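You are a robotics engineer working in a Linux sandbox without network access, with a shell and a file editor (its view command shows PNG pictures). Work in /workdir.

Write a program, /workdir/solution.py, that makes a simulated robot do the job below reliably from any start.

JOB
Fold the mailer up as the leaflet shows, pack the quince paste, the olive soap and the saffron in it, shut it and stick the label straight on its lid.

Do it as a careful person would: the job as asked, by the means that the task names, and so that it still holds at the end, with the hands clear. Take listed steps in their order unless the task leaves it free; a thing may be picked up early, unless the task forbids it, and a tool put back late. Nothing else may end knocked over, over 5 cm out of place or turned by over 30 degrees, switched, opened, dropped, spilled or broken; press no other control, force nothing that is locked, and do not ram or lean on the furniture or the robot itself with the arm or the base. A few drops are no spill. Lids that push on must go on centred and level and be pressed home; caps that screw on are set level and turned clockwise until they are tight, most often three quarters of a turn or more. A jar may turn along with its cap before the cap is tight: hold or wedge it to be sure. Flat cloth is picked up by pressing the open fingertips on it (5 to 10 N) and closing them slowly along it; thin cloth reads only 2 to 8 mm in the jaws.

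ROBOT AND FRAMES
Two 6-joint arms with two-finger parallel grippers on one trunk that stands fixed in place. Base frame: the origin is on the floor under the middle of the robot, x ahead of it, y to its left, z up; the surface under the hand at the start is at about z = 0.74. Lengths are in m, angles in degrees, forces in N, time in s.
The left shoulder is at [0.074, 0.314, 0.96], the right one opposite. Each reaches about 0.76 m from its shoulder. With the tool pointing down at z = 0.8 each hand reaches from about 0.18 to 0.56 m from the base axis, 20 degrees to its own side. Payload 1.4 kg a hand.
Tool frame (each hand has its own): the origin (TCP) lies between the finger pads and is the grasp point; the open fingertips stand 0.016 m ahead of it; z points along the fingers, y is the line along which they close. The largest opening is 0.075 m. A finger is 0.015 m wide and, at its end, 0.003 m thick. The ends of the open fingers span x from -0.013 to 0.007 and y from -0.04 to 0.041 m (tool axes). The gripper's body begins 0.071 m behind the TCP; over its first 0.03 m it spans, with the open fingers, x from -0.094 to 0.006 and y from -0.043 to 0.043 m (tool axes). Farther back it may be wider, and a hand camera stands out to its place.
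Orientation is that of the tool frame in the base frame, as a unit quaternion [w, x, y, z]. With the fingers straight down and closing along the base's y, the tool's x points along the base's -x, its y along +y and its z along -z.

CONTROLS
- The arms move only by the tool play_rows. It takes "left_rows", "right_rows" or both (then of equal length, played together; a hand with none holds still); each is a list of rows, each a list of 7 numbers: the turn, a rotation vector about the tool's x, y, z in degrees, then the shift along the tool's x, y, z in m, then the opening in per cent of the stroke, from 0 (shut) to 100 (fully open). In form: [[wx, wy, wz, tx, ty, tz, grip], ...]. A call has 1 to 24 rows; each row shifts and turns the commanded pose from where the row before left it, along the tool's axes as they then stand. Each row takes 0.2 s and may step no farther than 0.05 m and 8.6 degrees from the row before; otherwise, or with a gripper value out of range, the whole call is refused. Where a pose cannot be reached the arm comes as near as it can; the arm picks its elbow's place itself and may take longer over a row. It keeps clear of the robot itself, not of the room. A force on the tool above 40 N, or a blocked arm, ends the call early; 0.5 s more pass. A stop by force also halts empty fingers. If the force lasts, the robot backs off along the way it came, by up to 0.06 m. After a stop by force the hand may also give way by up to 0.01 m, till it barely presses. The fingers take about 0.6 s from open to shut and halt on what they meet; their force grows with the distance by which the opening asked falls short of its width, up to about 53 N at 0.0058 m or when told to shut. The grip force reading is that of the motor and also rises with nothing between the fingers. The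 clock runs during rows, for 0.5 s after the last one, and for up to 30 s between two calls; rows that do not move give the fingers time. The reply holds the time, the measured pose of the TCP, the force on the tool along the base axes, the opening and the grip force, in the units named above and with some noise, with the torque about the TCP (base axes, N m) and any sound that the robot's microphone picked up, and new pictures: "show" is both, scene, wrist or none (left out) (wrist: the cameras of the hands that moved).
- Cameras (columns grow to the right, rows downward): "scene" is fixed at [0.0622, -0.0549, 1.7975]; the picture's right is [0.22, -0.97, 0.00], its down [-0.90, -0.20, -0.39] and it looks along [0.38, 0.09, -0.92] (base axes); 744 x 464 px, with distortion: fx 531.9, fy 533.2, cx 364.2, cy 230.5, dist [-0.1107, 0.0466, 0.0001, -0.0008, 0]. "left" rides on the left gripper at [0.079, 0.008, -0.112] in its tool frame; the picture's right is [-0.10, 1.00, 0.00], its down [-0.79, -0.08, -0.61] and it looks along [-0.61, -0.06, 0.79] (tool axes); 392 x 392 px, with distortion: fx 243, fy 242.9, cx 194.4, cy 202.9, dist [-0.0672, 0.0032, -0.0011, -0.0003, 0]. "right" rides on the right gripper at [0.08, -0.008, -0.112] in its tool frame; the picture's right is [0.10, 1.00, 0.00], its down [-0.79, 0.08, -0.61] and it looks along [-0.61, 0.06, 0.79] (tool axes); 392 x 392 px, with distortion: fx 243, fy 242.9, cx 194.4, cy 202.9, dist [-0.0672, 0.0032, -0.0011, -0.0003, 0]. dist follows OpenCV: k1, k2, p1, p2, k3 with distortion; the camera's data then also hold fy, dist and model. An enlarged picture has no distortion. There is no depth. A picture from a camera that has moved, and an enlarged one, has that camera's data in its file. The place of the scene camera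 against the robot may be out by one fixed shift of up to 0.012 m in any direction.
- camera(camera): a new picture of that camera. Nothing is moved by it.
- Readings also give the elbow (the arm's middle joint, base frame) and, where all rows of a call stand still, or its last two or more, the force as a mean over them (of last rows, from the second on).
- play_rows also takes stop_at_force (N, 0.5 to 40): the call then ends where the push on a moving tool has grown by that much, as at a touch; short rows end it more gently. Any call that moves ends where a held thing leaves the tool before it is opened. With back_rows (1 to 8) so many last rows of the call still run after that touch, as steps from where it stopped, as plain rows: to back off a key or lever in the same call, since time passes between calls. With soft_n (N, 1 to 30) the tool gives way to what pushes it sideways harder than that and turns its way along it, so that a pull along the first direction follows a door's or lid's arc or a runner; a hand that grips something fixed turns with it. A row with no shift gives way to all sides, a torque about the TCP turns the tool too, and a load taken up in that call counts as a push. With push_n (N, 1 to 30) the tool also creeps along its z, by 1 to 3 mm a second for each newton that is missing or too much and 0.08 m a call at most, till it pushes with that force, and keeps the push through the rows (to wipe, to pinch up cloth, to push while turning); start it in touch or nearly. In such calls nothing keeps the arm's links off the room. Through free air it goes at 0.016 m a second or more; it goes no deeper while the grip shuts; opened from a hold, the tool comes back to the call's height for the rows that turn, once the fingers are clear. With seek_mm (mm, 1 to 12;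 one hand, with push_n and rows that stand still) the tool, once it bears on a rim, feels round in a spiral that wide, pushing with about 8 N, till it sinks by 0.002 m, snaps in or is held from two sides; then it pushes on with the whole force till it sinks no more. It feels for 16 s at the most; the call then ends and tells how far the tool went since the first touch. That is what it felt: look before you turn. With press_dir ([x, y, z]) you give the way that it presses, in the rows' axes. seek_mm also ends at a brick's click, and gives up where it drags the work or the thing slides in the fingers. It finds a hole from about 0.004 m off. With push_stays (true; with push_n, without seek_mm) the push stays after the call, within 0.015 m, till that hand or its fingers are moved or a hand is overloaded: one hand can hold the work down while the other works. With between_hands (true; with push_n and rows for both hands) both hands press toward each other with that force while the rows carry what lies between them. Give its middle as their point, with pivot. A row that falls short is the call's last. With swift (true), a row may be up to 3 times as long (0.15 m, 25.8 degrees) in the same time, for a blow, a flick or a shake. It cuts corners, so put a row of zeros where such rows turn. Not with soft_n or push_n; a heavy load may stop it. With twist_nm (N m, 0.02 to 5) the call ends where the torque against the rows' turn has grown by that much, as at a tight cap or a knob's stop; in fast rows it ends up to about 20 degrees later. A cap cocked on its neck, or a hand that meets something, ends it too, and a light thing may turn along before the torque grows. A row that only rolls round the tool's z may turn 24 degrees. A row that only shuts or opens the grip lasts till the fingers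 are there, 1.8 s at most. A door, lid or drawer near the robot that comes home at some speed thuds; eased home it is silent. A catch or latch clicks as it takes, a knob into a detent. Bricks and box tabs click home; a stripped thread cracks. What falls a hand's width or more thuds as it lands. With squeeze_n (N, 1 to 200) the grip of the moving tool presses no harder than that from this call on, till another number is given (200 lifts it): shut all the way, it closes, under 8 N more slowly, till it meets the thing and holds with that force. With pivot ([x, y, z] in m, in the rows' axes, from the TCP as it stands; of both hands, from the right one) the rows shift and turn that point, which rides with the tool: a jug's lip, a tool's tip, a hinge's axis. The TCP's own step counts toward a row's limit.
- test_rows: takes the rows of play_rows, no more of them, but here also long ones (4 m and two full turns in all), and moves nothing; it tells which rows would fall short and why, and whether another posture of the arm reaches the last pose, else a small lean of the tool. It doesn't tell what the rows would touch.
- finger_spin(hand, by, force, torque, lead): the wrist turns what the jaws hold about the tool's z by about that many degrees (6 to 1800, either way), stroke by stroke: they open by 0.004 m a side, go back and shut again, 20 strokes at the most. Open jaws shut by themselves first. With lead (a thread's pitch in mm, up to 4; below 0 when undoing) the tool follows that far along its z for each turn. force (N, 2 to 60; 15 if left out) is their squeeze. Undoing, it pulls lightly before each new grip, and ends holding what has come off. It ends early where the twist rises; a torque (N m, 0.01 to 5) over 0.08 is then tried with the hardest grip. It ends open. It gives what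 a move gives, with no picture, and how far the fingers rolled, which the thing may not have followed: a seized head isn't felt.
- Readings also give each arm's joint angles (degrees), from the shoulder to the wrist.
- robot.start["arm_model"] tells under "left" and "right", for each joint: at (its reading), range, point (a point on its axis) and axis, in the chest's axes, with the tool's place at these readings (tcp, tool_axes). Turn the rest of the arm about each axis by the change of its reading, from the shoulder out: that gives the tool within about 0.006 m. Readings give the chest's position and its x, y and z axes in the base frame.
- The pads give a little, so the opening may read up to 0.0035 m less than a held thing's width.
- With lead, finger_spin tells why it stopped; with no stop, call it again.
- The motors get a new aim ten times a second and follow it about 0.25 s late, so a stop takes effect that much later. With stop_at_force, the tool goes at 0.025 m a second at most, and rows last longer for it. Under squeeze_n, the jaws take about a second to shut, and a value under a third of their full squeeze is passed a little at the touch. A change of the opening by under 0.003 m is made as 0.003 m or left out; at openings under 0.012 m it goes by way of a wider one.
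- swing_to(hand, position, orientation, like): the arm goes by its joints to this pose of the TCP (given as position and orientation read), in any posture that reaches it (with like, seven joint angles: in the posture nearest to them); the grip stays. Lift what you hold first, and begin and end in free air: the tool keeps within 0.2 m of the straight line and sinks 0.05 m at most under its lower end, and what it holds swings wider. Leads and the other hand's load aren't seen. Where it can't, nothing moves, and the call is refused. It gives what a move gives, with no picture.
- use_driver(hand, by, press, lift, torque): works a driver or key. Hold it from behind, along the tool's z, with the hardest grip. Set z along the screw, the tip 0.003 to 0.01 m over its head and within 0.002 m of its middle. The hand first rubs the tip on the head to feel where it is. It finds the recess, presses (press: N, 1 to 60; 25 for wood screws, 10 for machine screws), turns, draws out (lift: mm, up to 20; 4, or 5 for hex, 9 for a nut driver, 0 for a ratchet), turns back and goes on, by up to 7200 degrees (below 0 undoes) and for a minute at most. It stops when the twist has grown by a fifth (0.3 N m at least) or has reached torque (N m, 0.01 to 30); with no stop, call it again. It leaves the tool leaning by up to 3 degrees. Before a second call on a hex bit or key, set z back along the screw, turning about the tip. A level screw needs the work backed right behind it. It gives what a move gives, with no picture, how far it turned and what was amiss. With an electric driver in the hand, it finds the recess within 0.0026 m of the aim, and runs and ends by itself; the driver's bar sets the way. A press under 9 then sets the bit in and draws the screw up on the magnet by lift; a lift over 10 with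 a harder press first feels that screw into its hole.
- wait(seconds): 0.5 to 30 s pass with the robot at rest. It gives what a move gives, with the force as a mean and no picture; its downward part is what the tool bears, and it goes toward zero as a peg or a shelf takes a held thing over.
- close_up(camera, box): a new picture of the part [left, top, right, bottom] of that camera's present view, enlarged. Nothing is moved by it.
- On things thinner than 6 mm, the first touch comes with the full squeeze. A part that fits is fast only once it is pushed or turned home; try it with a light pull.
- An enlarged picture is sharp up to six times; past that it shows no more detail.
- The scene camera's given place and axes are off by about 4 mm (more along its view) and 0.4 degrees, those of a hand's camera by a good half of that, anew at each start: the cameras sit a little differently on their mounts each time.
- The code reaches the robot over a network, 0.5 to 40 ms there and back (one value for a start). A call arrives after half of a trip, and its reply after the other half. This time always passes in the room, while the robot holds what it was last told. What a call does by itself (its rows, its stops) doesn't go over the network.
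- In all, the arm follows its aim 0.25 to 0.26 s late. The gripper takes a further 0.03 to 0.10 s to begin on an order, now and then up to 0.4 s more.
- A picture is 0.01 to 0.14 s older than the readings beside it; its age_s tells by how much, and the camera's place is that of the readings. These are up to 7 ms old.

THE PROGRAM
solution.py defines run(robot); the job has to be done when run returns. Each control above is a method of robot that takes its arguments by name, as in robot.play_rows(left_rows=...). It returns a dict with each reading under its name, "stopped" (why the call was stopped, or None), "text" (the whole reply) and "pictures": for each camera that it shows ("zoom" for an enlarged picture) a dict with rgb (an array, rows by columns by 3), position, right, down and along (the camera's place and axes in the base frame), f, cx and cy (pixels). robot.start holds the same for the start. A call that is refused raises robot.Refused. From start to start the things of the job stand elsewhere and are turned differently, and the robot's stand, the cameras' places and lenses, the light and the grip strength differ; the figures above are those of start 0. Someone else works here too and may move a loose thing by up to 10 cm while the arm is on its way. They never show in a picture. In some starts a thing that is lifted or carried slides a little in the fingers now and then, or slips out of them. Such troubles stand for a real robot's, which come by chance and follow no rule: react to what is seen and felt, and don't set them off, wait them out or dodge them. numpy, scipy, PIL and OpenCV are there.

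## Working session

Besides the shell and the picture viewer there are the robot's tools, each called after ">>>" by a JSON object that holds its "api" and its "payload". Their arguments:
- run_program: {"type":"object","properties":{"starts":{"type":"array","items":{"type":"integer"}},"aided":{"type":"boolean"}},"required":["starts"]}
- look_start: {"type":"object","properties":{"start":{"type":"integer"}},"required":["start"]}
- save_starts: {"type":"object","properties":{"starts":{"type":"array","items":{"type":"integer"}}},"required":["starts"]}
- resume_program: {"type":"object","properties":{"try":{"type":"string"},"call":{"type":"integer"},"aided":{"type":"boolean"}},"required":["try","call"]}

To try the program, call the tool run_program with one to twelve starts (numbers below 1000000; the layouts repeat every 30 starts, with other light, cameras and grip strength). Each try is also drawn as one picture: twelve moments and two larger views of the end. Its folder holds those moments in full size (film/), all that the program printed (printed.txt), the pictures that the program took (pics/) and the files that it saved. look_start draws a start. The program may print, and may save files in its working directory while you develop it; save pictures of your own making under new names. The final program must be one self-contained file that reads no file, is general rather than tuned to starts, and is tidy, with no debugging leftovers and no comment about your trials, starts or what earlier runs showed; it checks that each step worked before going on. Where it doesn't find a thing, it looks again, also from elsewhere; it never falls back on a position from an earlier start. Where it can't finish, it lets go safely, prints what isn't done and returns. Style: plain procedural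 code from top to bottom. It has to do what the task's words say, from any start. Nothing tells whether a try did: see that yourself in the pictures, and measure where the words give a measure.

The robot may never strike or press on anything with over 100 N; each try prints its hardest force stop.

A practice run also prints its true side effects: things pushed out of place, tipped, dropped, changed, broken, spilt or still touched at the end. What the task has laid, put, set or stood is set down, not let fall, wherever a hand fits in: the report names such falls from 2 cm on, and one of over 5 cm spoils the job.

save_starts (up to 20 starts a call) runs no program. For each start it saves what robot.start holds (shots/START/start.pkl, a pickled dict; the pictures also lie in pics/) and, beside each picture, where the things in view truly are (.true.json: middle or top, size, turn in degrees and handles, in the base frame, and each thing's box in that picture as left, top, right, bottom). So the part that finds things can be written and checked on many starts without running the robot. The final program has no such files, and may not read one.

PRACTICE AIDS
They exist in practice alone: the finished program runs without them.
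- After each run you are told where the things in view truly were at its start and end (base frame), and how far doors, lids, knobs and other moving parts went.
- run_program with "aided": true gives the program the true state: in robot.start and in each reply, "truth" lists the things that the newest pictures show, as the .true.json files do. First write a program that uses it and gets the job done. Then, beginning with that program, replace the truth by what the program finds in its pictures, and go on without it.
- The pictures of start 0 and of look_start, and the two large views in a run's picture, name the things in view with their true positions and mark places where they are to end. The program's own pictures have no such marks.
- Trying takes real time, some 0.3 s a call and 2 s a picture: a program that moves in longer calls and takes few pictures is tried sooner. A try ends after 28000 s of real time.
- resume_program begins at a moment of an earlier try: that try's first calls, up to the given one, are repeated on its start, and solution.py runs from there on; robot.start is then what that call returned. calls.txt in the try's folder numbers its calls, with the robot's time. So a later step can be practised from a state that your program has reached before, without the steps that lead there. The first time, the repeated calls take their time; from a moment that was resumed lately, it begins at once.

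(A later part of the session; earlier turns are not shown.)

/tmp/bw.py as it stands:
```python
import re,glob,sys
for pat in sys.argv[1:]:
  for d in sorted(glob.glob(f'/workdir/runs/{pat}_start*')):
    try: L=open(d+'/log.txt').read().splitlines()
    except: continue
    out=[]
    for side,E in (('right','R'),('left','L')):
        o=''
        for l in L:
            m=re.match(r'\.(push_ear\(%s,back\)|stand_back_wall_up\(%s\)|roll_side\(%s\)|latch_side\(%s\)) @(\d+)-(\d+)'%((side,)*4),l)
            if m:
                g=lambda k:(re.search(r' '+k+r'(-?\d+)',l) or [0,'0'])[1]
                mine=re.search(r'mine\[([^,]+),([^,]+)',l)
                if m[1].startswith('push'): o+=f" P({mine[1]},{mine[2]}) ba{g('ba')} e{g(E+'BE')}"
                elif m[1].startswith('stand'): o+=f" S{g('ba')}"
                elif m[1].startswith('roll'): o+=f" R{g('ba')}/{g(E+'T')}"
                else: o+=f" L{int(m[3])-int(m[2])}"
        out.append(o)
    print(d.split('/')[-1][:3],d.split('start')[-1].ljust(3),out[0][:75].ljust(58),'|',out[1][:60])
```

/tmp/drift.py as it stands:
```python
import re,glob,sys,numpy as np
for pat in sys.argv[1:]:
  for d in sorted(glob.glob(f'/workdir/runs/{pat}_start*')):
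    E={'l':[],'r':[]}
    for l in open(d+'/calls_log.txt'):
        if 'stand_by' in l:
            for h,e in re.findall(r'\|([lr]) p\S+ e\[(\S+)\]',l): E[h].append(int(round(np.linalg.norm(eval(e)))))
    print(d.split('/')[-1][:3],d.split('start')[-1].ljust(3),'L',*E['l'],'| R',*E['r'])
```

>>> {"api": "run_program", "payload": {"starts": [234,64,244,243,248,249,250,251,252,253,254,255], "aided": true}}

```text
start 234: the program ran to its end; ended at 1430 s after 1337 calls; force stops 0; side effects: none; picture: runs/121_start234/film.png
truly, at the start (base frame, m): mailer middle [0.418, 0.113, 0.741], turned -126.0 degrees; quince paste middle [0.33, 0.292, 0.749], turned -84.0 degrees; mailer inside top [0.421, 0.111, 0.743], turned -126.0 degrees; olive soap middle [0.476, 0.401, 0.749], turned 9.0 degrees; saffron middle [0.333, -0.279, 0.748], turned 58.0 degrees; label middle [0.508, -0.248, 0.815], turned -110.0 degrees; mailer right inner wall middle [0.303, -0.047, 0.741], turned to 0.0 degrees (shut 90.0, open 0.0); mailer front wall middle [0.348, 0.164, 0.741], turned to 0.0 degrees (shut 90.0, open 0.0); mailer right wall top middle [0.324, -0.018, 0.741], turned to 0.0 degrees (shut 90.0, open 0.0); mailer left front ear middle [0.415, 0.256, 0.741], turned to -0.0 degrees (shut 90.0, open 0.0); mailer right outer wall middle [0.345, 0.011, 0.741], turned to -0.0 degrees (shut 90.0, open 0.0); mailer right front ear middle [0.283, 0.071, 0.741], turned to -0.0 degrees (shut 90.0, open 0.0); mailer left outer wall middle [0.492, 0.216, 0.741], turned to -0.0 degrees (shut 90.0, open 0.0); mailer left wall top middle [0.512, 0.245, 0.741], turned to 0.0 degrees (shut 90.0, open 0.0); mailer right back ear middle [0.421, -0.029, 0.741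], turned to 0.0 degrees (shut 90.0, open 0.0); mailer left inner wall middle [0.533, 0.274, 0.741], turned to 0.0 degrees (shut 90.0, open 0.0)
truly, at the end (base frame, m): mailer middle [0.398, 0.103, 0.741], turned -87.0 degrees; label middle [0.394, 0.08, 0.806], turned -87.0 degrees; mailer left wall top middle [0.393, 0.193, 0.807], turned to 80.4 degrees (shut 90.0, open 0.0); mailer left front ear middle [0.363, 0.192, 0.773], turned to 89.5 degrees (shut 90.0, open 0.0); mailer left outer wall middle [0.393, 0.197, 0.774], turned to 89.6 degrees (shut 90.0, open 0.0); mailer left inner wall middle [0.393, 0.19, 0.776], turned to 98.9 degrees (shut 90.0, open 0.0); mailer left lid wing middle [0.395, 0.181, 0.781], turned to 99.6 degrees (shut 90.0, open 0.0)
truly, parts that move: mailer right inner wall turns from 90 (shut) to 0 (open) degrees: 0 at the start, 0 to 111.7 on the way, 98.9 at the end; mailer front wall turns from 90 (shut) to 0 (open) degrees: 0 at the start, 0 to 159 on the way, 89.3 at the end; mailer right wall top turns from 90 (shut) to 0 (open) degrees: 0 at the start, 0 to 99 on the way, 80.4 at the end; mailer left front ear turns from 90 (shut) to 0 (open) degrees: -0 at the start, -70.6 to 142.2 on the way, 89.5 at the end; mailer right outer wall turns from 90 (shut) to 0 (open) degrees: -0 at the start, -0 to 90.4 on the way, 89.7 at the end; mailer right front ear turns from 90 (shut) to 0 (open) degrees: -0 at the start, -70.6 to 143.2 on the way, 89.5 at the end; mailer left outer wall turns from 90 (shut) to 0 (open) degrees: -0 at the start, -0 to 90.4 on the way, 89.6 at the end; mailer left wall top turns from 90 (shut) to 0 (open) degrees: 0 at the start, 0 to 99.3 on the way, 80.4 at the end

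start 64: the program ran to its end; ended at 1343 s after 1252 calls; force stops 0; side effects: none; picture: runs/121_start64/film.png
truly, at the start (base frame, m): mailer middle [0.353, 0.155, 0.741], turned -87.0 degrees; quince paste middle [0.457, 0.592, 0.749], turned 134.0 degrees; mailer inside top [0.357, 0.155, 0.743], turned -87.0 degrees; olive soap middle [0.686, 0.49, 0.749], turned -177.0 degrees; saffron middle [0.422, -0.214, 0.748], turned -7.0 degrees; label middle [0.507, -0.228, 0.815], turned -84.0 degrees; mailer right front ear middle [0.275, 0.036, 0.741], turned to -0.0 degrees (shut 90.0, open 0.0); mailer right wall top middle [0.362, -0.007, 0.741], turned to 0.0 degrees (shut 90.0, open 0.0); mailer right inner wall middle [0.365, -0.042, 0.741], turned to 0.0 degrees (shut 90.0, open 0.0); mailer right outer wall middle [0.36, 0.029, 0.741], turned to -0.0 degrees (shut 90.0, open 0.0); mailer front wall middle [0.267, 0.15, 0.741], turned to -0.0 degrees (shut 90.0, open 0.0); mailer right back ear middle [0.445, 0.047, 0.741], turned to 0.0 degrees (shut 90.0, open 0.0); mailer left front ear middle [0.261, 0.264, 0.741], turned to -0.0 degrees (shut 90.0, open 0.0); mailer left outer wall middle [0.345, 0.281, 0.741], turned to -0.0 degrees (shut 90.0, open 0.0); mailer left wall top middle [0.343, 0.317, 0.741], turned to 0.0 degrees (shut 90.0, open 0.0); mailer left inner wall middle [0.341, 0.352, 0.741], turned to 0.0 degrees (shut 90.0, open 0.0)
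truly, at the end (base frame, m): mailer middle [0.398, 0.09, 0.741], turned -86.0 degrees; label middle [0.394, 0.065, 0.806], turned -87.0 degrees; mailer left wall top middle [0.392, 0.18, 0.807], turned to 80.8 degrees (shut 90.0, open 0.0); mailer left front ear middle [0.361, 0.178, 0.773], turned to 89.5 degrees (shut 90.0, open 0.0); mailer left outer wall middle [0.391, 0.184, 0.774], turned to 89.6 degrees (shut 90.0, open 0.0); mailer left inner wall middle [0.392, 0.177, 0.776], turned to 98.5 degrees (shut 90.0, open 0.0); mailer left lid wing middle [0.394, 0.168, 0.781], turned to 99.5 degrees (shut 90.0, open 0.0)
truly, parts that move: mailer right front ear turns from 90 (shut) to 0 (open) degrees: -0 at the start, -36.2 to 141.8 on the way, 89.5 at the end; mailer right wall top turns from 90 (shut) to 0 (open) degrees: 0 at the start, 0 to 99.3 on the way, 80.6 at the end; mailer right inner wall turns from 90 (shut) to 0 (open) degrees: 0 at the start, 0 to 110.5 on the way, 98.7 at the end; mailer right outer wall turns from 90 (shut) to 0 (open) degrees: -0 at the start, -0 to 90.4 on the way, 89.6 at the end; mailer front wall turns from 90 (shut) to 0 (open) degrees: -0 at the start, -0 to 149.2 on the way, 89.3 at the end; mailer right back ear turns from 90 (shut) to 0 (open) degrees: 0 at the start, -70.7 to 160.4 on the way, 89.5 at the end; mailer left front ear turns from 90 (shut) to 0 (open) degrees: -0 at the start, -36.2 to 145.4 on the way, 89.5 at the end; mailer left outer wall turns from 90 (shut) to 0 (open) degrees: -0 at the start, -0 to 90.4 on the way, 89.6 at the end

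start 244: the program ran to its end; ended at 1115 s after 1107 calls; force stops 0; side effects: none; picture: runs/121_start244/film.png
truly, at the start (base frame, m): mailer middle [0.353, 0.155, 0.741], turned -87.0 degrees; quince paste middle [0.457, 0.592, 0.749], turned 134.0 degrees; mailer inside top [0.357, 0.155, 0.743], turned -87.0 degrees; olive soap middle [0.686, 0.49, 0.749], turned -177.0 degrees; saffron middle [0.422, -0.214, 0.748], turned -7.0 degrees; label middle [0.507, -0.228, 0.815], turned -84.0 degrees; mailer left inner wall middle [0.341, 0.352, 0.741], turned to 0.0 degrees (shut 90.0, open 0.0); mailer left wall top middle [0.343, 0.317, 0.741], turned to 0.0 degrees (shut 90.0, open 0.0); mailer right front ear middle [0.275, 0.036, 0.741], turned to -0.0 degrees (shut 90.0, open 0.0); mailer left outer wall middle [0.345, 0.281, 0.741], turned to -0.0 degrees (shut 90.0, open 0.0); mailer right wall top middle [0.362, -0.007, 0.741], turned to 0.0 degrees (shut 90.0, open 0.0); mailer right inner wall middle [0.365, -0.042, 0.741], turned to 0.0 degrees (shut 90.0, open 0.0); mailer right outer wall middle [0.36, 0.029, 0.741], turned to -0.0 degrees (shut 90.0, open 0.0); mailer left back ear middle [0.431, 0.274, 0.741], turned to 0.0 degrees (shut 90.0, open 0.0); mailer left front ear middle [0.261, 0.264, 0.741], turned to -0.0 degrees (shut 90.0, open 0.0); mailer front wall middle [0.267, 0.15, 0.741], turned to -0.0 degrees (shut 90.0, open 0.0)
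truly, at the end (base frame, m): mailer middle [0.413, 0.113, 0.741], turned -89.0 degrees; label middle [0.412, 0.089, 0.806], turned -88.0 degrees; mailer left wall top middle [0.412, 0.203, 0.807], turned to 79.9 degrees (shut 90.0, open 0.0); mailer left front ear middle [0.381, 0.202, 0.773], turned to 89.5 degrees (shut 90.0, open 0.0); mailer left outer wall middle [0.412, 0.206, 0.774], turned to 89.7 degrees (shut 90.0, open 0.0); mailer left inner wall middle [0.412, 0.199, 0.776], turned to 99.4 degrees (shut 90.0, open 0.0); mailer left lid wing middle [0.413, 0.191, 0.781], turned to 99.3 degrees (shut 90.0, open 0.0)
truly, parts that move: mailer left inner wall turns from 90 (shut) to 0 (open) degrees: 0 at the start, 0 to 111.2 on the way, 99.4 at the end; mailer left wall top turns from 90 (shut) to 0 (open) degrees: 0 at the start, 0 to 98.5 on the way, 79.9 at the end; mailer right front ear turns from 90 (shut) to 0 (open) degrees: -0 at the start, -27.9 to 141.7 on the way, 89.5 at the end; mailer left outer wall turns from 90 (shut) to 0 (open) degrees: -0 at the start, -0 to 90.4 on the way, 89.7 at the end; mailer right wall top turns from 90 (shut) to 0 (open) degrees: 0 at the start, 0 to 99.3 on the way, 80.9 at the end; mailer right inner wall turns from 90 (shut) to 0 (open) degrees: 0 at the start, 0 to 98.8 on the way, 98.4 at the end; mailer right outer wall turns from 90 (shut) to 0 (open) degrees: -0 at the start, -0 to 90.4 on the way, 89.6 at the end; mailer left back ear turns from 90 (shut) to 0 (open) degrees: 0 at the start, -72.7 to 172 on the way, 89.5 at the end

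start 243: the program ran to its end; ended at 1038 s after 1041 calls; force stops 0; side effects: none; picture: runs/121_start243/film.png
truly, at the start (base frame, m): mailer middle [0.426, 0.11, 0.741], turned -88.0 degrees; quince paste middle [0.649, 0.284, 0.749], turned 179.0 degrees; mailer inside top [0.43, 0.11, 0.743], turned -88.0 degrees; olive soap middle [0.444, 0.503, 0.749], turned 53.0 degrees; saffron middle [0.397, -0.258, 0.748], turned 33.0 degrees; label middle [0.534, -0.229, 0.815], turned -91.0 degrees; mailer right front ear middle [0.345, -0.007, 0.741], turned to -0.0 degrees (shut 90.0, open 0.0); mailer left front ear middle [0.337, 0.22, 0.741], turned to -0.0 degrees (shut 90.0, open 0.0); mailer front wall middle [0.34, 0.106, 0.741], turned to -0.0 degrees (shut 90.0, open 0.0); mailer right wall top middle [0.432, -0.052, 0.741], turned to 0.0 degrees (shut 90.0, open 0.0); mailer right outer wall middle [0.431, -0.016, 0.741], turned to -0.0 degrees (shut 90.0, open 0.0); mailer right inner wall middle [0.434, -0.087, 0.741], turned to 0.0 degrees (shut 90.0, open 0.0); mailer left outer wall middle [0.421, 0.236, 0.741], turned to -0.0 degrees (shut 90.0, open 0.0); mailer left wall top middle [0.42, 0.271, 0.741], turned to 0.0 degrees (shut 90.0, open 0.0); mailer left inner wall middle [0.418, 0.307, 0.741], turned to 0.0 degrees (shut 90.0, open 0.0); mailer right back ear middle [0.515, -0.001, 0.741], turned to 0.0 degrees (shut 90.0, open 0.0)
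truly, at the end (base frame, m): mailer middle [0.422, 0.101, 0.741], turned -88.0 degrees; label middle [0.423, 0.077, 0.806], turned -88.0 degrees; mailer left wall top middle [0.418, 0.191, 0.807], turned to 80.4 degrees (shut 90.0, open 0.0); mailer left outer wall middle [0.418, 0.195, 0.774], turned to 89.6 degrees (shut 90.0, open 0.0); mailer left inner wall middle [0.419, 0.187, 0.776], turned to 98.8 degrees (shut 90.0, open 0.0); mailer left lid wing middle [0.42, 0.179, 0.781], turned to 99.2 degrees (shut 90.0, open 0.0)
truly, parts that move: mailer right front ear turns from 90 (shut) to 0 (open) degrees: -0 at the start, -41.3 to 142 on the way, 89.5 at the end; mailer left front ear turns from 90 (shut) to 0 (open) degrees: -0 at the start, -41.3 to 144.1 on the way, 89.5 at the end; mailer front wall turns from 90 (shut) to 0 (open) degrees: -0 at the start, -0 to 150.6 on the way, 89.3 at the end; mailer right wall top turns from 90 (shut) to 0 (open) degrees: 0 at the start, 0 to 99.1 on the way, 80.8 at the end; mailer right outer wall turns from 90 (shut) to 0 (open) degrees: -0 at the start, -0 to 90.4 on the way, 89.6 at the end; mailer right inner wall turns from 90 (shut) to 0 (open) degrees: 0 at the start, 0 to 109.3 on the way, 98.5 at the end; mailer left outer wall turns from 90 (shut) to 0 (open) degrees: -0 at the start, -0 to 90.4 on the way, 89.6 at the end; mailer left wall top turns from 90 (shut) to 0 (open) degrees: 0 at the start, 0 to 99.2 on the way, 80.4 at the end

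start 248: the program ran to its end; ended at 1163 s after 1190 calls; force stops 1, the hardest at 40 N; side effects: none; picture: runs/121_start248/film.png
truly, at the start (base frame, m): mailer middle [0.426, 0.04, 0.741], turned -146.0 degrees; quince paste middle [0.486, 0.388, 0.749], turned -111.0 degrees; mailer inside top [0.428, 0.036, 0.743], turned -146.0 degrees; olive soap middle [0.394, 0.235, 0.749], turned -50.0 degrees; saffron middle [0.458, -0.374, 0.748], turned 71.0 degrees; label middle [0.528, -0.358, 0.815], turned -87.0 degrees; mailer front wall middle [0.378, 0.111, 0.741], turned to 0.0 degrees (shut 90.0, open 0.0); mailer right front ear middle [0.284, 0.047, 0.741], turned to -0.0 degrees (shut 90.0, open 0.0); mailer right inner wall middle [0.262, -0.07, 0.741], turned to 0.0 degrees (shut 90.0, open 0.0); mailer right wall top middle [0.291, -0.05, 0.741], turned to 0.0 degrees (shut 90.0, open 0.0); mailer right outer wall middle [0.321, -0.03, 0.741], turned to -0.0 degrees (shut 90.0, open 0.0); mailer left front ear middle [0.473, 0.174, 0.741], turned to -0.0 degrees (shut 90.0, open 0.0); mailer right back ear middle [0.378, -0.094, 0.741], turned to 0.0 degrees (shut 90.0, open 0.0); mailer right lid wing middle [0.433, -0.162, 0.741], turned to 0.0 degrees (shut 90.0, open 0.0); mailer left outer wall middle [0.531, 0.11, 0.741], turned to -0.0 degrees (shut 90.0, open 0.0); mailer back wall middle [0.474, -0.032, 0.741], turned to -0.0 degrees (shut 90.0, open 0.0)
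truly, at the end (base frame, m): mailer middle [0.412, 0.116, 0.741], turned -89.0 degrees; label middle [0.408, 0.096, 0.806], turned -90.0 degrees; mailer left wall top middle [0.411, 0.206, 0.807], turned to 80.7 degrees (shut 90.0, open 0.0); mailer left front ear middle [0.381, 0.206, 0.773], turned to 89.5 degrees (shut 90.0, open 0.0); mailer left outer wall middle [0.411, 0.209, 0.774], turned to 89.6 degrees (shut 90.0, open 0.0); mailer left inner wall middle [0.411, 0.202, 0.776], turned to 98.6 degrees (shut 90.0, open 0.0); mailer left lid wing middle [0.413, 0.194, 0.781], turned to 99.2 degrees (shut 90.0, open 0.0); label feeder middle [0.568, -0.355, 0.777], turned -87.0 degrees
truly, parts that move: mailer front wall turns from 90 (shut) to 0 (open) degrees: 0 at the start, 0 to 146.5 on the way, 89.3 at the end; mailer right front ear turns from 90 (shut) to 0 (open) degrees: -0 at the start, -27.5 to 142.3 on the way, 89.5 at the end; mailer right inner wall turns from 90 (shut) to 0 (open) degrees: 0 at the start, 0 to 98.9 on the way, 98.6 at the end; mailer right wall top turns from 90 (shut) to 0 (open) degrees: 0 at the start, 0 to 99.3 on the way, 80.7 at the end; mailer right outer wall turns from 90 (shut) to 0 (open) degrees: -0 at the start, -0 to 90.4 on the way, 89.6 at the end; mailer left front ear turns from 90 (shut) to 0 (open) degrees: -0 at the start, -27.5 to 144.8 on the way, 89.5 at the end; mailer right back ear turns from 90 (shut) to 0 (open) degrees: 0 at the start, -72.3 to 156.8 on the way, 89.5 at the end; mailer right lid wing turns from 90 (shut) to 0 (open) degrees: 0 at the start, -1.5 to 172 on the way, 94.7 at the end

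start 249: the program ran to its end; ended at 1133 s after 1123 calls; force stops 0; side effects: none; picture: runs/121_start249/film.png
truly, at the start (base frame, m): mailer middle [0.316, 0.094, 0.741], turned -98.0 degrees; quince paste middle [0.295, 0.392, 0.749], turned 115.0 degrees; mailer inside top [0.32, 0.093, 0.743], turned -98.0 degrees; olive soap middle [0.528, 0.373, 0.749], turned -94.0 degrees; saffron middle [0.366, -0.193, 0.748], turned 154.0 degrees; label middle [0.496, -0.203, 0.815], turned -109.0 degrees; mailer left wall top middle [0.338, 0.254, 0.741], turned to 0.0 degrees (shut 90.0, open 0.0); mailer left outer wall middle [0.333, 0.219, 0.741], turned to -0.0 degrees (shut 90.0, open 0.0); mailer left inner wall middle [0.342, 0.289, 0.741], turned to 0.0 degrees (shut 90.0, open 0.0); mailer left front ear middle [0.247, 0.218, 0.741], turned to -0.0 degrees (shut 90.0, open 0.0); mailer right wall top middle [0.295, -0.067, 0.741], turned to 0.0 degrees (shut 90.0, open 0.0); mailer right inner wall middle [0.29, -0.102, 0.741], turned to 0.0 degrees (shut 90.0, open 0.0); mailer right outer wall middle [0.3, -0.031, 0.741], turned to -0.0 degrees (shut 90.0, open 0.0); mailer left back ear middle [0.416, 0.195, 0.741], turned to 0.0 degrees (shut 90.0, open 0.0); mailer right front ear middle [0.217, -0.008, 0.741], turned to -0.0 degrees (shut 90.0, open 0.0); mailer right back ear middle [0.386, -0.03, 0.741], turned to 0.0 degrees (shut 90.0, open 0.0)
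truly, at the end (base frame, m): mailer middle [0.415, 0.107, 0.741], turned -89.0 degrees; label middle [0.416, 0.088, 0.806], turned -89.0 degrees; mailer left wall top middle [0.414, 0.197, 0.807], turned to 80.4 degrees (shut 90.0, open 0.0); mailer left front ear middle [0.383, 0.197, 0.773], turned to 89.5 degrees (shut 90.0, open 0.0); mailer left outer wall middle [0.413, 0.201, 0.774], turned to 89.6 degrees (shut 90.0, open 0.0); mailer left inner wall middle [0.414, 0.193, 0.776], turned to 98.9 degrees (shut 90.0, open 0.0); mailer left lid wing middle [0.415, 0.185, 0.781], turned to 99.3 degrees (shut 90.0, open 0.0)
truly, parts that move: mailer left wall top turns from 90 (shut) to 0 (open) degrees: 0 at the start, 0 to 99.1 on the way, 80.4 at the end; mailer left outer wall turns from 90 (shut) to 0 (open) degrees: -0 at the start, -0 to 90.4 on the way, 89.6 at the end; mailer left inner wall turns from 90 (shut) to 0 (open) degrees: 0 at the start, 0 to 106.4 on the way, 98.9 at the end; mailer left front ear turns from 90 (shut) to 0 (open) degrees: -0 at the start, -28.2 to 143.5 on the way, 89.5 at the end; mailer right wall top turns from 90 (shut) to 0 (open) degrees: 0 at the start, 0 to 99.2 on the way, 80.4 at the end; mailer right inner wall turns from 90 (shut) to 0 (open) degrees: 0 at the start, 0 to 109.5 on the way, 98.9 at the end; mailer right outer wall turns from 90 (shut) to 0 (open) degrees: -0 at the start, -0 to 90.4 on the way, 89.6 at the end; mailer left back ear turns from 90 (shut) to 0 (open) degrees: 0 at the start, -68.2 to 152.1 on the way, 89.5 at the end

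start 250: the program ran to its end; ended at 1089 s after 1044 calls; force stops 0; side effects: none; picture: runs/121_start250/film.png
truly, at the start (base frame, m): mailer middle [0.517, 0.128, 0.741], turned 13.0 degrees; quince paste middle [0.433, 0.536, 0.749], turned 103.0 degrees; mailer inside top [0.516, 0.132, 0.743], turned 13.0 degrees; olive soap middle [0.586, 0.528, 0.749], turned -175.0 degrees; saffron middle [0.407, -0.254, 0.748], turned -112.0 degrees; label middle [0.505, -0.18, 0.815], turned -90.0 degrees; mailer left lid wing middle [0.376, 0.272, 0.741], turned to 0.0 degrees (shut 90.0, open 0.0); mailer tuck flap middle [0.461, 0.374, 0.741], turned to -0.0 degrees (shut 90.0, open 0.0); mailer lid middle [0.479, 0.295, 0.741], turned to -0.0 degrees (shut 90.0, open 0.0); mailer left back ear middle [0.387, 0.186, 0.741], turned to 0.0 degrees (shut 90.0, open 0.0); mailer left inner wall middle [0.325, 0.085, 0.741], turned to 0.0 degrees (shut 90.0, open 0.0); mailer back wall middle [0.498, 0.213, 0.741], turned to -0.0 degrees (shut 90.0, open 0.0); mailer left wall top middle [0.359, 0.092, 0.741], turned to 0.0 degrees (shut 90.0, open 0.0); mailer left front ear middle [0.425, 0.02, 0.741], turned to -0.0 degrees (shut 90.0, open 0.0); mailer left outer wall middle [0.394, 0.1, 0.741], turned to -0.0 degrees (shut 90.0, open 0.0); mailer right lid wing middle [0.583, 0.319, 0.741], turned to 0.0 degrees (shut 90.0, open 0.0)
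truly, at the end (base frame, m): mailer middle [0.415, 0.095, 0.741], turned -88.0 degrees; label middle [0.415, 0.073, 0.806], turned -89.0 degrees; mailer left wall top middle [0.413, 0.185, 0.807], turned to 80.7 degrees (shut 90.0, open 0.0); mailer left front ear middle [0.382, 0.184, 0.773], turned to 89.5 degrees (shut 90.0, open 0.0); mailer left outer wall middle [0.413, 0.188, 0.774], turned to 89.6 degrees (shut 90.0, open 0.0); mailer left inner wall middle [0.413, 0.181, 0.776], turned to 98.6 degrees (shut 90.0, open 0.0); mailer left lid wing middle [0.414, 0.173, 0.781], turned to 99.5 degrees (shut 90.0, open 0.0)
truly, parts that move: mailer left lid wing turns from 90 (shut) to 0 (open) degrees: 0 at the start, -1.5 to 172 on the way, 99.5 at the end; mailer tuck flap turns from 90 (shut) to 0 (open) degrees: -0 at the start, -0 to 115.1 on the way, 88.1 at the end; mailer lid turns from 90 (shut) to 0 (open) degrees: -0 at the start, -29.8 to 91.5 on the way, 91.5 at the end; mailer left back ear turns from 90 (shut) to 0 (open) degrees: 0 at the start, -68.7 to 168.2 on the way, 89.5 at the end; mailer left inner wall turns from 90 (shut) to 0 (open) degrees: 0 at the start, 0 to 111.3 on the way, 98.6 at the end; mailer back wall turns from 90 (shut) to 0 (open) degrees: -0 at the start, -0 to 158.2 on the way, 91 at the end; mailer left wall top turns from 90 (shut) to 0 (open) degrees: 0 at the start, 0 to 99.1 on the way, 80.7 at the end; mailer left front ear turns from 90 (shut) to 0 (open) degrees: -0 at the start, -70.1 to 146.8 on the way, 89.5 at the end

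start 251: the program ran to its end; ended at 1177 s after 1166 calls; force stops 0; side effects: none; picture: runs/121_start251/film.png
truly, at the start (base frame, m): mailer middle [0.425, 0.13, 0.741], turned 136.0 degrees; quince paste middle [0.517, 0.443, 0.749], turned 110.0 degrees; mailer inside top [0.422, 0.127, 0.743], turned 136.0 degrees; olive soap middle [0.339, 0.369, 0.749], turned -62.0 degrees; saffron middle [0.426, -0.283, 0.748], turned 112.0 degrees; label middle [0.59, -0.222, 0.815], turned -112.0 degrees; mailer right back ear middle [0.284, 0.147, 0.741], turned to 0.0 degrees (shut 90.0, open 0.0); mailer right outer wall middle [0.334, 0.217, 0.741], turned to -0.0 degrees (shut 90.0, open 0.0); mailer right wall top middle [0.308, 0.242, 0.741], turned to 0.0 degrees (shut 90.0, open 0.0); mailer right inner wall middle [0.282, 0.266, 0.741], turned to 0.0 degrees (shut 90.0, open 0.0); mailer right lid wing middle [0.229, 0.08, 0.741], turned to -0.0 degrees (shut 90.0, open 0.0); mailer back wall middle [0.364, 0.067, 0.741], turned to -0.0 degrees (shut 90.0, open 0.0); mailer right front ear middle [0.401, 0.27, 0.741], turned to -0.0 degrees (shut 90.0, open 0.0); mailer lid middle [0.306, 0.006, 0.741], turned to -0.0 degrees (shut 90.0, open 0.0); mailer front wall middle [0.484, 0.192, 0.741], turned to 0.0 degrees (shut 90.0, open 0.0); mailer tuck flap middle [0.249, -0.052, 0.741], turned to -0.0 degrees (shut 90.0, open 0.0)
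truly, at the end (base frame, m): mailer middle [0.405, 0.104, 0.741], turned -90.0 degrees; label middle [0.409, 0.079, 0.806], turned -90.0 degrees; mailer left wall top middle [0.405, 0.194, 0.807], turned to 80.6 degrees (shut 90.0, open 0.0); mailer left front ear middle [0.374, 0.194, 0.773], turned to 89.5 degrees (shut 90.0, open 0.0); mailer left outer wall middle [0.405, 0.198, 0.774], turned to 89.6 degrees (shut 90.0, open 0.0); mailer left inner wall middle [0.405, 0.19, 0.776], turned to 98.7 degrees (shut 90.0, open 0.0); mailer left lid wing middle [0.406, 0.182, 0.781], turned to 99.4 degrees (shut 90.0, open 0.0)
truly, parts that move: mailer right back ear turns from 90 (shut) to 0 (open) degrees: 0 at the start, -71.8 to 156.5 on the way, 89.5 at the end; mailer right outer wall turns from 90 (shut) to 0 (open) degrees: -0 at the start, -0 to 90.4 on the way, 89.6 at the end; mailer right wall top turns from 90 (shut) to 0 (open) degrees: 0 at the start, 0 to 99.3 on the way, 81 at the end; mailer right inner wall turns from 90 (shut) to 0 (open) degrees: 0 at the start, 0 to 109.5 on the way, 98.3 at the end; mailer right lid wing turns from 90 (shut) to 0 (open) degrees: -0 at the start, -1.5 to 172 on the way, 99 at the end; mailer back wall turns from 90 (shut) to 0 (open) degrees: -0 at the start, -0 to 159.2 on the way, 91 at the end; mailer right front ear turns from 90 (shut) to 0 (open) degrees: -0 at the start, -70.7 to 142.2 on the way, 89.5 at the end; mailer lid turns from 90 (shut) to 0 (open) degrees: -0 at the start, -29.3 to 91.5 on the way, 91.5 at the end

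start 252: the program ran to its end; ended at 1116 s after 1110 calls; force stops 0; side effects: none; picture: runs/121_start252/film.png
truly, at the start (base frame, m): mailer middle [0.473, 0.106, 0.741], turned -108.0 degrees; quince paste middle [0.4, 0.334, 0.749], turned 9.0 degrees; mailer inside top [0.476, 0.105, 0.743], turned -108.0 degrees; olive soap middle [0.693, 0.336, 0.749], turned 132.0 degrees; saffron middle [0.429, -0.282, 0.748], turned -123.0 degrees; label middle [0.624, -0.209, 0.815], turned -103.0 degrees; mailer right inner wall middle [0.41, -0.081, 0.741], turned to 0.0 degrees (shut 90.0, open 0.0); mailer left front ear middle [0.428, 0.241, 0.741], turned to -0.0 degrees (shut 90.0, open 0.0); mailer front wall middle [0.391, 0.133, 0.741], turned to 0.0 degrees (shut 90.0, open 0.0); mailer right wall top middle [0.421, -0.048, 0.741], turned to 0.0 degrees (shut 90.0, open 0.0); mailer right front ear middle [0.356, 0.025, 0.741], turned to -0.0 degrees (shut 90.0, open 0.0); mailer right outer wall middle [0.433, -0.014, 0.741], turned to -0.0 degrees (shut 90.0, open 0.0); mailer left outer wall middle [0.513, 0.225, 0.741], turned to -0.0 degrees (shut 90.0, open 0.0); mailer left wall top middle [0.524, 0.259, 0.741], turned to 0.0 degrees (shut 90.0, open 0.0); mailer right back ear middle [0.517, -0.029, 0.741], turned to 0.0 degrees (shut 90.0, open 0.0); mailer left inner wall middle [0.535, 0.293, 0.741], turned to 0.0 degrees (shut 90.0, open 0.0)
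truly, at the end (base frame, m): mailer middle [0.416, 0.111, 0.741], turned -88.0 degrees; label middle [0.418, 0.084, 0.806], turned -89.0 degrees; mailer left wall top middle [0.413, 0.202, 0.807], turned to 77.0 degrees (shut 90.0, open 0.0); mailer left front ear middle [0.383, 0.201, 0.773], turned to 89.5 degrees (shut 90.0, open 0.0); mailer left outer wall middle [0.413, 0.205, 0.774], turned to 89.7 degrees (shut 90.0, open 0.0); mailer left inner wall middle [0.413, 0.198, 0.776], turned to 102.2 degrees (shut 90.0, open 0.0); mailer left lid wing middle [0.415, 0.19, 0.781], turned to 99.3 degrees (shut 90.0, open 0.0)
truly, parts that move: mailer right inner wall turns from 90 (shut) to 0 (open) degrees: 0 at the start, 0 to 106.4 on the way, 98.9 at the end; mailer left front ear turns from 90 (shut) to 0 (open) degrees: -0 at the start, -59.7 to 144.4 on the way, 89.5 at the end; mailer front wall turns from 90 (shut) to 0 (open) degrees: 0 at the start, 0 to 155.9 on the way, 89.3 at the end; mailer right wall top turns from 90 (shut) to 0 (open) degrees: 0 at the start, 0 to 99.3 on the way, 80.4 at the end; mailer right front ear turns from 90 (shut) to 0 (open) degrees: -0 at the start, -59.7 to 145.4 on the way, 89.5 at the end; mailer right outer wall turns from 90 (shut) to 0 (open) degrees: -0 at the start, -0 to 90.4 on the way, 89.6 at the end; mailer left outer wall turns from 90 (shut) to 0 (open) degrees: -0 at the start, -0.1 to 90.4 on the way, 89.7 at the end; mailer left wall top turns from 90 (shut) to 0 (open) degrees: 0 at the start, 0 to 99.2 on the way, 77 at the end

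start 253: the program ran to its end; ended at 1110 s after 1092 calls; force stops 0; side effects: none; picture: runs/121_start253/film.png
truly, at the start (base frame, m): mailer middle [0.45, 0.16, 0.741], turned -136.0 degrees; quince paste middle [0.417, 0.514, 0.749], turned -128.0 degrees; mailer inside top [0.452, 0.157, 0.743], turned -136.0 degrees; olive soap middle [0.412, 0.386, 0.749], turned 118.0 degrees; saffron middle [0.285, -0.298, 0.748], turned -97.0 degrees; label middle [0.572, -0.291, 0.815], turned -78.0 degrees; mailer right inner wall middle [0.309, 0.022, 0.741], turned to 0.0 degrees (shut 90.0, open 0.0); mailer right wall top middle [0.334, 0.047, 0.741], turned to 0.0 degrees (shut 90.0, open 0.0); mailer front wall middle [0.389, 0.221, 0.741], turned to 0.0 degrees (shut 90.0, open 0.0); mailer right front ear middle [0.309, 0.141, 0.741], turned to -0.0 degrees (shut 90.0, open 0.0); mailer right outer wall middle [0.359, 0.072, 0.741], turned to -0.0 degrees (shut 90.0, open 0.0); mailer right back ear middle [0.428, 0.019, 0.741], turned to 0.0 degrees (shut 90.0, open 0.0); mailer left front ear middle [0.472, 0.3, 0.741], turned to -0.0 degrees (shut 90.0, open 0.0); mailer right lid wing middle [0.494, -0.037, 0.741], turned to 0.0 degrees (shut 90.0, open 0.0); mailer left outer wall middle [0.54, 0.248, 0.741], turned to -0.0 degrees (shut 90.0, open 0.0); mailer back wall middle [0.51, 0.098, 0.741], turned to -0.0 degrees (shut 90.0, open 0.0)
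truly, at the end (base frame, m): mailer middle [0.418, 0.096, 0.741], turned -89.0 degrees; label middle [0.421, 0.078, 0.806], turned -89.0 degrees; mailer left wall top middle [0.417, 0.186, 0.807], turned to 80.5 degrees (shut 90.0, open 0.0); mailer left front ear middle [0.386, 0.185, 0.773], turned to 89.5 degrees (shut 90.0, open 0.0); mailer left outer wall middle [0.417, 0.189, 0.774], turned to 89.6 degrees (shut 90.0, open 0.0); mailer left inner wall middle [0.417, 0.182, 0.776], turned to 98.8 degrees (shut 90.0, open 0.0); mailer left lid wing middle [0.418, 0.174, 0.781], turned to 99.5 degrees (shut 90.0, open 0.0)
truly, parts that move: mailer right inner wall turns from 90 (shut) to 0 (open) degrees: 0 at the start, 0 to 109.3 on the way, 98.6 at the end; mailer right wall top turns from 90 (shut) to 0 (open) degrees: 0 at the start, 0 to 99.2 on the way, 80.7 at the end; mailer front wall turns from 90 (shut) to 0 (open) degrees: 0 at the start, 0 to 153.6 on the way, 89.3 at the end; mailer right front ear turns from 90 (shut) to 0 (open) degrees: -0 at the start, -51.9 to 141.8 on the way, 89.5 at the end; mailer right outer wall turns from 90 (shut) to 0 (open) degrees: -0 at the start, -0 to 90.4 on the way, 89.6 at the end; mailer right back ear turns from 90 (shut) to 0 (open) degrees: 0 at the start, -74 to 161.5 on the way, 89.5 at the end; mailer left front ear turns from 90 (shut) to 0 (open) degrees: -0 at the start, -51.9 to 141.9 on the way, 89.5 at the end; mailer right lid wing turns from 90 (shut) to 0 (open) degrees: 0 at the start, -1.5 to 172 on the way, 98.8 at the end

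start 254: the program ran to its end; ended at 1253 s after 1260 calls; force stops 0; side effects: none; picture: runs/121_start254/film.png
truly, at the start (base frame, m): mailer middle [0.509, 0.035, 0.741], turned -157.0 degrees; quince paste middle [0.426, 0.251, 0.749], turned -124.0 degrees; mailer inside top [0.51, 0.032, 0.743], turned -157.0 degrees; olive soap middle [0.579, 0.296, 0.749], turned -40.0 degrees; saffron middle [0.334, -0.195, 0.748], turned 109.0 degrees; label middle [0.419, -0.346, 0.815], turned -72.0 degrees; mailer right back ear middle [0.437, -0.087, 0.741], turned to 0.0 degrees (shut 90.0, open 0.0); mailer right lid wing middle [0.478, -0.164, 0.741], turned to 0.0 degrees (shut 90.0, open 0.0); mailer right inner wall middle [0.327, -0.041, 0.741], turned to 0.0 degrees (shut 90.0, open 0.0); mailer right wall top middle [0.359, -0.028, 0.741], turned to 0.0 degrees (shut 90.0, open 0.0); label feeder middle [0.458, -0.333, 0.777], turned -72.0 degrees; mailer right outer wall middle [0.392, -0.014, 0.741], turned to -0.0 degrees (shut 90.0, open 0.0); mailer lid middle [0.575, -0.123, 0.741], turned to -0.0 degrees (shut 90.0, open 0.0); mailer back wall middle [0.542, -0.045, 0.741], turned to -0.0 degrees (shut 90.0, open 0.0); mailer right front ear middle [0.371, 0.069, 0.741], turned to -0.0 degrees (shut 90.0, open 0.0); mailer tuck flap middle [0.607, -0.197, 0.741], turned to -0.0 degrees (shut 90.0, open 0.0)
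truly, at the end (base frame, m): mailer middle [0.421, 0.056, 0.741], turned -91.0 degrees; label middle [0.419, -0.346, 0.815], turned -72.0 degrees; label feeder middle [0.458, -0.333, 0.777], turned -72.0 degrees; mailer left wall top middle [0.423, 0.146, 0.807], turned to 85.5 degrees (shut 90.0, open 0.0); mailer left lid wing middle [0.429, 0.134, 0.839], turned to 99.4 degrees (shut 90.0, open 0.0); mailer left outer wall middle [0.423, 0.149, 0.774], turned to 89.6 degrees (shut 90.0, open 0.0); mailer left inner wall middle [0.423, 0.142, 0.775], turned to 93.8 degrees (shut 90.0, open 0.0)
truly, parts that move: mailer right back ear turns from 90 (shut) to 0 (open) degrees: 0 at the start, -74.7 to 157.6 on the way, 89.5 at the end; mailer right lid wing turns from 90 (shut) to 0 (open) degrees: 0 at the start, -1.5 to 172 on the way, 99.1 at the end; mailer right inner wall turns from 90 (shut) to 0 (open) degrees: 0 at the start, 0 to 110 on the way, 94.6 at the end; mailer right wall top turns from 90 (shut) to 0 (open) degrees: 0 at the start, 0 to 99.2 on the way, 84.7 at the end; mailer right outer wall turns from 90 (shut) to 0 (open) degrees: -0 at the start, -0 to 90.4 on the way, 89.6 at the end; mailer lid turns from 90 (shut) to 0 (open) degrees: -0 at the start, -30.9 to 57.6 on the way, 31 at the end; mailer back wall turns from 90 (shut) to 0 (open) degrees: -0 at the start, -0.1 to 160.1 on the way, 90.1 at the end; mailer right front ear turns from 90 (shut) to 0 (open) degrees: -0 at the start, -38.2 to 142.7 on the way, 89.5 at the end

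start 255: the program ran to its end; ended at 1098 s after 1116 calls; force stops 0; side effects: none; picture: runs/121_start255/film.png
truly, at the start (base frame, m): mailer middle [0.408, -0.028, 0.741], turned -9.0 degrees; quince paste middle [0.325, 0.422, 0.749], turned 145.0 degrees; mailer inside top [0.409, -0.024, 0.743], turned -9.0 degrees; olive soap middle [0.264, 0.285, 0.749], turned -21.0 degrees; saffron middle [0.272, -0.2, 0.748], turned -16.0 degrees; label middle [0.398, -0.232, 0.815], turned -119.0 degrees; mailer left front ear middle [0.282, -0.094, 0.741], turned to -0.0 degrees (shut 90.0, open 0.0); mailer left lid wing middle [0.331, 0.158, 0.741], turned to 0.0 degrees (shut 90.0, open 0.0); mailer front wall middle [0.394, -0.113, 0.741], turned to 0.0 degrees (shut 90.0, open 0.0); mailer lid middle [0.435, 0.141, 0.741], turned to -0.0 degrees (shut 90.0, open 0.0); mailer tuck flap middle [0.448, 0.222, 0.741], turned to -0.0 degrees (shut 90.0, open 0.0); mailer left outer wall middle [0.284, -0.008, 0.741], turned to -0.0 degrees (shut 90.0, open 0.0); mailer left back ear middle [0.309, 0.074, 0.741], turned to 0.0 degrees (shut 90.0, open 0.0); mailer left wall top middle [0.248, -0.002, 0.741], turned to 0.0 degrees (shut 90.0, open 0.0); mailer back wall middle [0.422, 0.058, 0.741], turned to -0.0 degrees (shut 90.0, open 0.0); label feeder middle [0.434, -0.251, 0.777], turned -119.0 degrees
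truly, at the end (base frame, m): mailer middle [0.409, 0.109, 0.741], turned -87.0 degrees; label middle [0.411, 0.088, 0.806], turned -88.0 degrees; label feeder middle [0.434, -0.251, 0.777], turned -119.0 degrees; mailer left wall top middle [0.404, 0.199, 0.807], turned to 80.4 degrees (shut 90.0, open 0.0); mailer left front ear middle [0.374, 0.198, 0.773], turned to 89.5 degrees (shut 90.0, open 0.0); mailer left outer wall middle [0.404, 0.203, 0.774], turned to 89.6 degrees (shut 90.0, open 0.0); mailer left inner wall middle [0.405, 0.196, 0.776], turned to 98.8 degrees (shut 90.0, open 0.0); mailer left lid wing middle [0.406, 0.187, 0.781], turned to 99.5 degrees (shut 90.0, open 0.0)
truly, parts that move: mailer left front ear turns from 90 (shut) to 0 (open) degrees: -0 at the start, -30.1 to 144.7 on the way, 89.5 at the end; mailer left lid wing turns from 90 (shut) to 0 (open) degrees: 0 at the start, -1.4 to 172 on the way, 99.5 at the end; mailer front wall turns from 90 (shut) to 0 (open) degrees: 0 at the start, 0 to 147.8 on the way, 89.3 at the end; mailer lid turns from 90 (shut) to 0 (open) degrees: -0 at the start, -28.4 to 91.5 on the way, 91.5 at the end; mailer tuck flap turns from 90 (shut) to 0 (open) degrees: -0 at the start, -0 to 115.1 on the way, 88.1 at the end; mailer left outer wall turns from 90 (shut) to 0 (open) degrees: -0 at the start, -0 to 90.4 on the way, 89.6 at the end; mailer left back ear turns from 90 (shut) to 0 (open) degrees: 0 at the start, -67.2 to 172 on the way, 89.5 at the end; mailer left wall top turns from 90 (shut) to 0 (open) degrees: 0 at the start, 0 to 98.9 on the way, 80.4 at the end
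```

```bash
cd /workdir; grep -E "FAIL|TROUBLE|PRINT|!!|Error" runs/121_start*/log.txt | grep -v click | cut -c10-200; python3 /tmp/bw.py 121; python3 /tmp/drift.py 121; cut -c1-200 runs/121_start254/log.txt | sed -n '/^== 10/,$p' | sed -E 's/LBE90 LFE90 LI[0-9]+ LO90 LT[0-9]+ //; s/RBE90 RFE90 RI[0-9]+ RO90 RT[0-9]+ //' | tail -28
```

```text
start234/log.txt:  !! 1002 stay:488   left hand out of reach, approached as far as the arm can: row 1 (row 1: the arm can't take that pose from this posture; short by 0.0 m and 4.0 degrees)
start248/log.txt:  !! 156 drag:1443 stopped in row 6 (left hand): the force on the tool passed its limit at 40 N (the readings are from after the stop); the commanded pose is now the measured
start248/log.txt:.drag((380,100,-66.9)) @150-156 TROUBLE stopped in row 6 (left hand): the force on the tool passed its limit at 40 N (the readings are from after the stop); the commanded pos
start248/log.txt:FAIL stopped in row 6 (left hand): the force on the tool passed its limit at 40 N (the readings are from after the stop); the commanded pose is now the measured one ['lay_out
start248/log.txt:PRINT Trouble: stopped in row 6 (left hand): the force on the tool passed its limit at 40 N (the readings are from after the stop); the commanded pose is no
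start248/log.txt:..pick(olive soap,left,0,28) @747-763 TROUBLE stopped in row 5 (left hand): the held thing left the tool; the commanded pose is now the measured one M(400,112,-107.2) t0 mine
start254/log.txt:  !! 1143 press_lid:2001 stopped in row 8 (left hand): the arm was blocked; the commanded pose is now the measured one  
start254/log.txt:.press_lid() @1133-1143 TROUBLE stopped in row 8 (left hand): the arm was blocked; the commanded pose is now the measured one M(464,88,-90.7) t1 mine[-11.8,-55.0,1.1] ba90 fr
start254/log.txt:FAIL stopped in row 8 (left hand): the arm was blocked; the commanded pose is now the measured one ['shut_lid:2022', 'press_lid:2001', 'go:475', 'drive:2344', 'drive:450'] @1
start254/log.txt:PRINT Trouble: stopped in row 8 (left hand): the arm was blocked; the commanded pose is now the measured one.
start254/log.txt:.bend_tuck() @1193-1193 TROUBLE the right hand can't reach M(422,59,-89.7) t0 mine[0.6,2.2,-0.2] ba90 fr89 LBE90 LFE90 LI97 LO90 LT83 LW99 li31 RBE90 RFE90 RI95 RO90 RT85 RW9
start254/log.txt:FAIL the right hand can't reach ['shut_lid:2018', 'bend_tuck:1949', 'fly:483', 'by_joints:383'] @1193
start254/log.txt:PRINT Trouble: the right hand can't reach.
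start254/log.txt:.bend_tuck() @1238-1238 TROUBLE the right hand can't reach M(414,56,-90.7) t0 mine[0.2,1.1,0.4] ba90 fr91 LBE90 LFE90 LI94 LO90 LT86 LW99 li31 RBE90 RFE90 RI95 RO90 RT85 RW99
start254/log.txt:FAIL the right hand can't reach ['shut_lid:2018', 'bend_tuck:1949', 'fly:483', 'by_joints:383'] @1238
start254/log.txt:PRINT Trouble: the right hand can't reach.
start254/log.txt:TROUBLE gave up []
121 234  P(0.2,-2.3) ba79 e92 S88 R87/99 L35                       |  P(-1.5,-1.2) ba89 e88 S89 R89/99 L43
121 243  P(0.7,-0.1) ba80 e90 S89 R89/99 L29                       |  P(1.1,0.4) ba89 e93 S89 R89/99 L23
121 244  P(1.7,-3.1) ba81 e87 S90 R90/99 L25                       |  P(-1.4,-1.8) ba90 e91 S90 R90/98 L47
121 248  P(1.1,-3.3) ba80 e90 S90 R89/99 L27                       |  P(-1.3,-0.9) ba89 e90 S89 R89/99 L33
121 249  P(-2.2,-1.3) ba80 e92 S90 R88/99 L37                      |  P(-2.1,-0.6) ba88 e89 S89 R89/99 L37
121 250  P(-0.2,-0.6) ba80 e91 S88 R88/99 L45                      |  P(-1.8,1.6) ba88 e90 S89 R89/99 L41
121 251  P(0.8,-0.8) ba80 e89 S91 R89/99 L41                       |  P(0.5,-0.5) ba89 e86 S89 R89/99 L37
121 252  P(-0.3,-1.1) ba81 e89 S89 R89/99 L41                      |  P(0.4,2.2) ba89 e91 S89 R89/99 L43
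121 253  P(-1.2,-1.0) ba81 e93 S90 R89/99 L35                      |  P(-3.7,2.7) ba88 e89 S89 R89/99 L23
121 254  P(0.4,0.4) ba81 e91 S90 R90/99 L43                        |  P(0.8,0.9) ba89 e92 S89 R89/99 L37
121 255  P(1.1,-1.0) ba79 e92 S89 R88/99 L33                       |  P(0.8,-0.7) ba89 e96 S89 R89/99 L41
121 64   P(2.0,-0.2) ba80 e92 S89 R88/99 L29                       |  P(0.4,-0.2) ba89 e89 S89 R89/99 L25
121 234 L 1 1 2 0 2 2 4 3 5 | R 3 2 4 2 1 3 4 5 7
121 243 L 1 2 2 2 1 1 2 0 4 | R 2 2 3 4 2 2 0 3 4
121 244 L 0 0 1 1 1 1 1 2 3 | R 3 4 1 2 2 2 4 3 4
121 248 L 1 2 3 2 2 2 1 2 4 | R 4 4 2 1 2 5 3 2 4
121 249 L 2 1 1 2 1 0 3 3 3 3 | R 2 2 1 1 1 3 4 6 3 1
121 250 L 4 4 0 1 2 1 4 1 4 | R 2 3 3 1 2 2 5 2 4
121 251 L 1 1 2 2 2 2 4 1 2 | R 3 4 3 4 2 4 3 4 6
121 252 L 1 2 2 2 2 1 1 2 4 | R 2 5 3 1 2 2 2 4 8
121 253 L 3 1 3 3 2 2 1 1 1 | R 2 3 2 0 1 1 2 2 3
121 254 L 2 2 1 1 1 1 1 3 1 2 1 3 1 | R 2 3 3 1 4 3 2 4 1 1 1 5 4
121 255 L 1 2 2 2 2 2 2 6 4 6 | R 4 5 4 2 6 2 3 6 2 5
121 64  L 2 1 1 1 2 1 4 2 2 | R 0 2 3 1 2 2 2 1 4
.lower_lid() @1127-1133 1110s M(427,96,-89.7) t20 mine[-4.8,-17.8,0.1] ba90 fr90 LW99 li47 RW100 tu115
  !! 1143 press_lid:2001 stopped in row 8 (left hand): the arm was blocked; the commanded pose is now the measured one  
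.press_lid() @1133-1143 TROUBLE stopped in row 8 (left hand): the arm was blocked; the commanded pose is now the measured one M(464,88,-90.7) t1 mine[-11.8,-55.0,1.1] ba90 fr90 LBE90 LFE90 LI98 LO90 L
FAIL stopped in row 8 (left hand): the arm was blocked; the commanded pose is now the measured one ['shut_lid:2022', 'press_lid:2001', 'go:475', 'drive:2344', 'drive:450'] @1143
PRINT Trouble: stopped in row 8 (left hand): the arm was blocked; the commanded pose is now the measured one.
.withdraw() @1144-1160 1136s M(465,89,-91.7) t0 mine[-9.8,-56.2,2.1] ba90 fr90 LW99 li30 RW99 tu68
.see @1172 lrslrs [-9.8,-56.2,2.1]->[0.4,-0.5,0.4] m0.02 *li30/30 *tu70/68 *LW107/99 *RW98/99
..see @1179 lrs [0.4,-0.5,0.4]->[1.0,-0.2,0.4] m0.01 
..pinch(left) @1179-1185 1169s M(471,47,-89.7) t0 mine[-41.0,-6.2,-1.6] ba90 fr91 LW99 li31 RW99 tu68
..carry((410,100,-90.0)) @1185-1187 1173s M(422,59,-89.7) t0 mine[-31.0,-3.0,-0.3] ba90 fr89 LW99 li31 RW99 tu68
.hand_over(left,(410,100,-90.0)) @1172-1187 1173s M(422,59,-89.7) t0 mine[-31.0,-3.0,-0.3] ba90 fr89 LW99 li31 RW99 tu68
.see @1193 rsrs [-31.0,-3.0,-0.3]->[0.6,2.2,-0.2] m0.01 
.bend_tuck() @1193-1193 TROUBLE the right hand can't reach M(422,59,-89.7) t0 mine[0.6,2.2,-0.2] ba90 fr89 LW99 li31 RW99 tu68
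FAIL the right hand can't reach ['shut_lid:2018', 'bend_tuck:1949', 'fly:483', 'by_joints:383'] @1193
PRINT Trouble: the right hand can't reach.
.withdraw() @1194-1210 1198s M(422,59,-89.7) t0 mine[0.6,2.2,-0.2] ba90 fr89 LW99 li31 RW99 tu68
.see @1217 lrs [0.6,2.2,-0.2]->[0.7,-1.4,0.3] m0.02 *li31/31 *tu69/68 *LW101/99 *RW100/99
..see @1224 lrs [0.7,-1.4,0.3]->[0.2,1.1,0.0] m0.02 
..pinch(left) @1224-1230 1222s M(435,15,-89.7) t0 mine[-43.8,-11.9,0.0] ba90 fr91 LW99 li31 RW99 tu67
..carry((410,100,-90.0)) @1230-1232 1226s M(414,56,-90.7) t0 mine[-30.9,-1.3,0.1] ba90 fr91 LW99 li31 RW99 tu67
.hand_over(left,(410,100,-90.0)) @1217-1232 1226s M(414,56,-90.7) t0 mine[-30.9,-1.3,0.1] ba90 fr91 LW99 li31 RW99 tu67
.see @1238 rsrs [-30.9,-1.3,0.1]->[0.2,1.1,0.4] m0.01 
.bend_tuck() @1238-1238 TROUBLE the right hand can't reach M(414,56,-90.7) t0 mine[0.2,1.1,0.4] ba90 fr91 LW99 li31 RW99 tu67
FAIL the right hand can't reach ['shut_lid:2018', 'bend_tuck:1949', 'fly:483', 'by_joints:383'] @1238
PRINT Trouble: the right hand can't reach.
.withdraw() @1239-1255 1250s M(414,57,-90.7) t0 mine[1.2,1.2,0.4] ba90 fr91 LW99 li31 RW99 tu67
TROUBLE gave up []
== end @1260 1254s real 2111s cpu 148s M(414,57,-90.7) t0 mine[1.2,1.2,0.4] ba90 fr91 LW99 li31 RW99 tu67
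```

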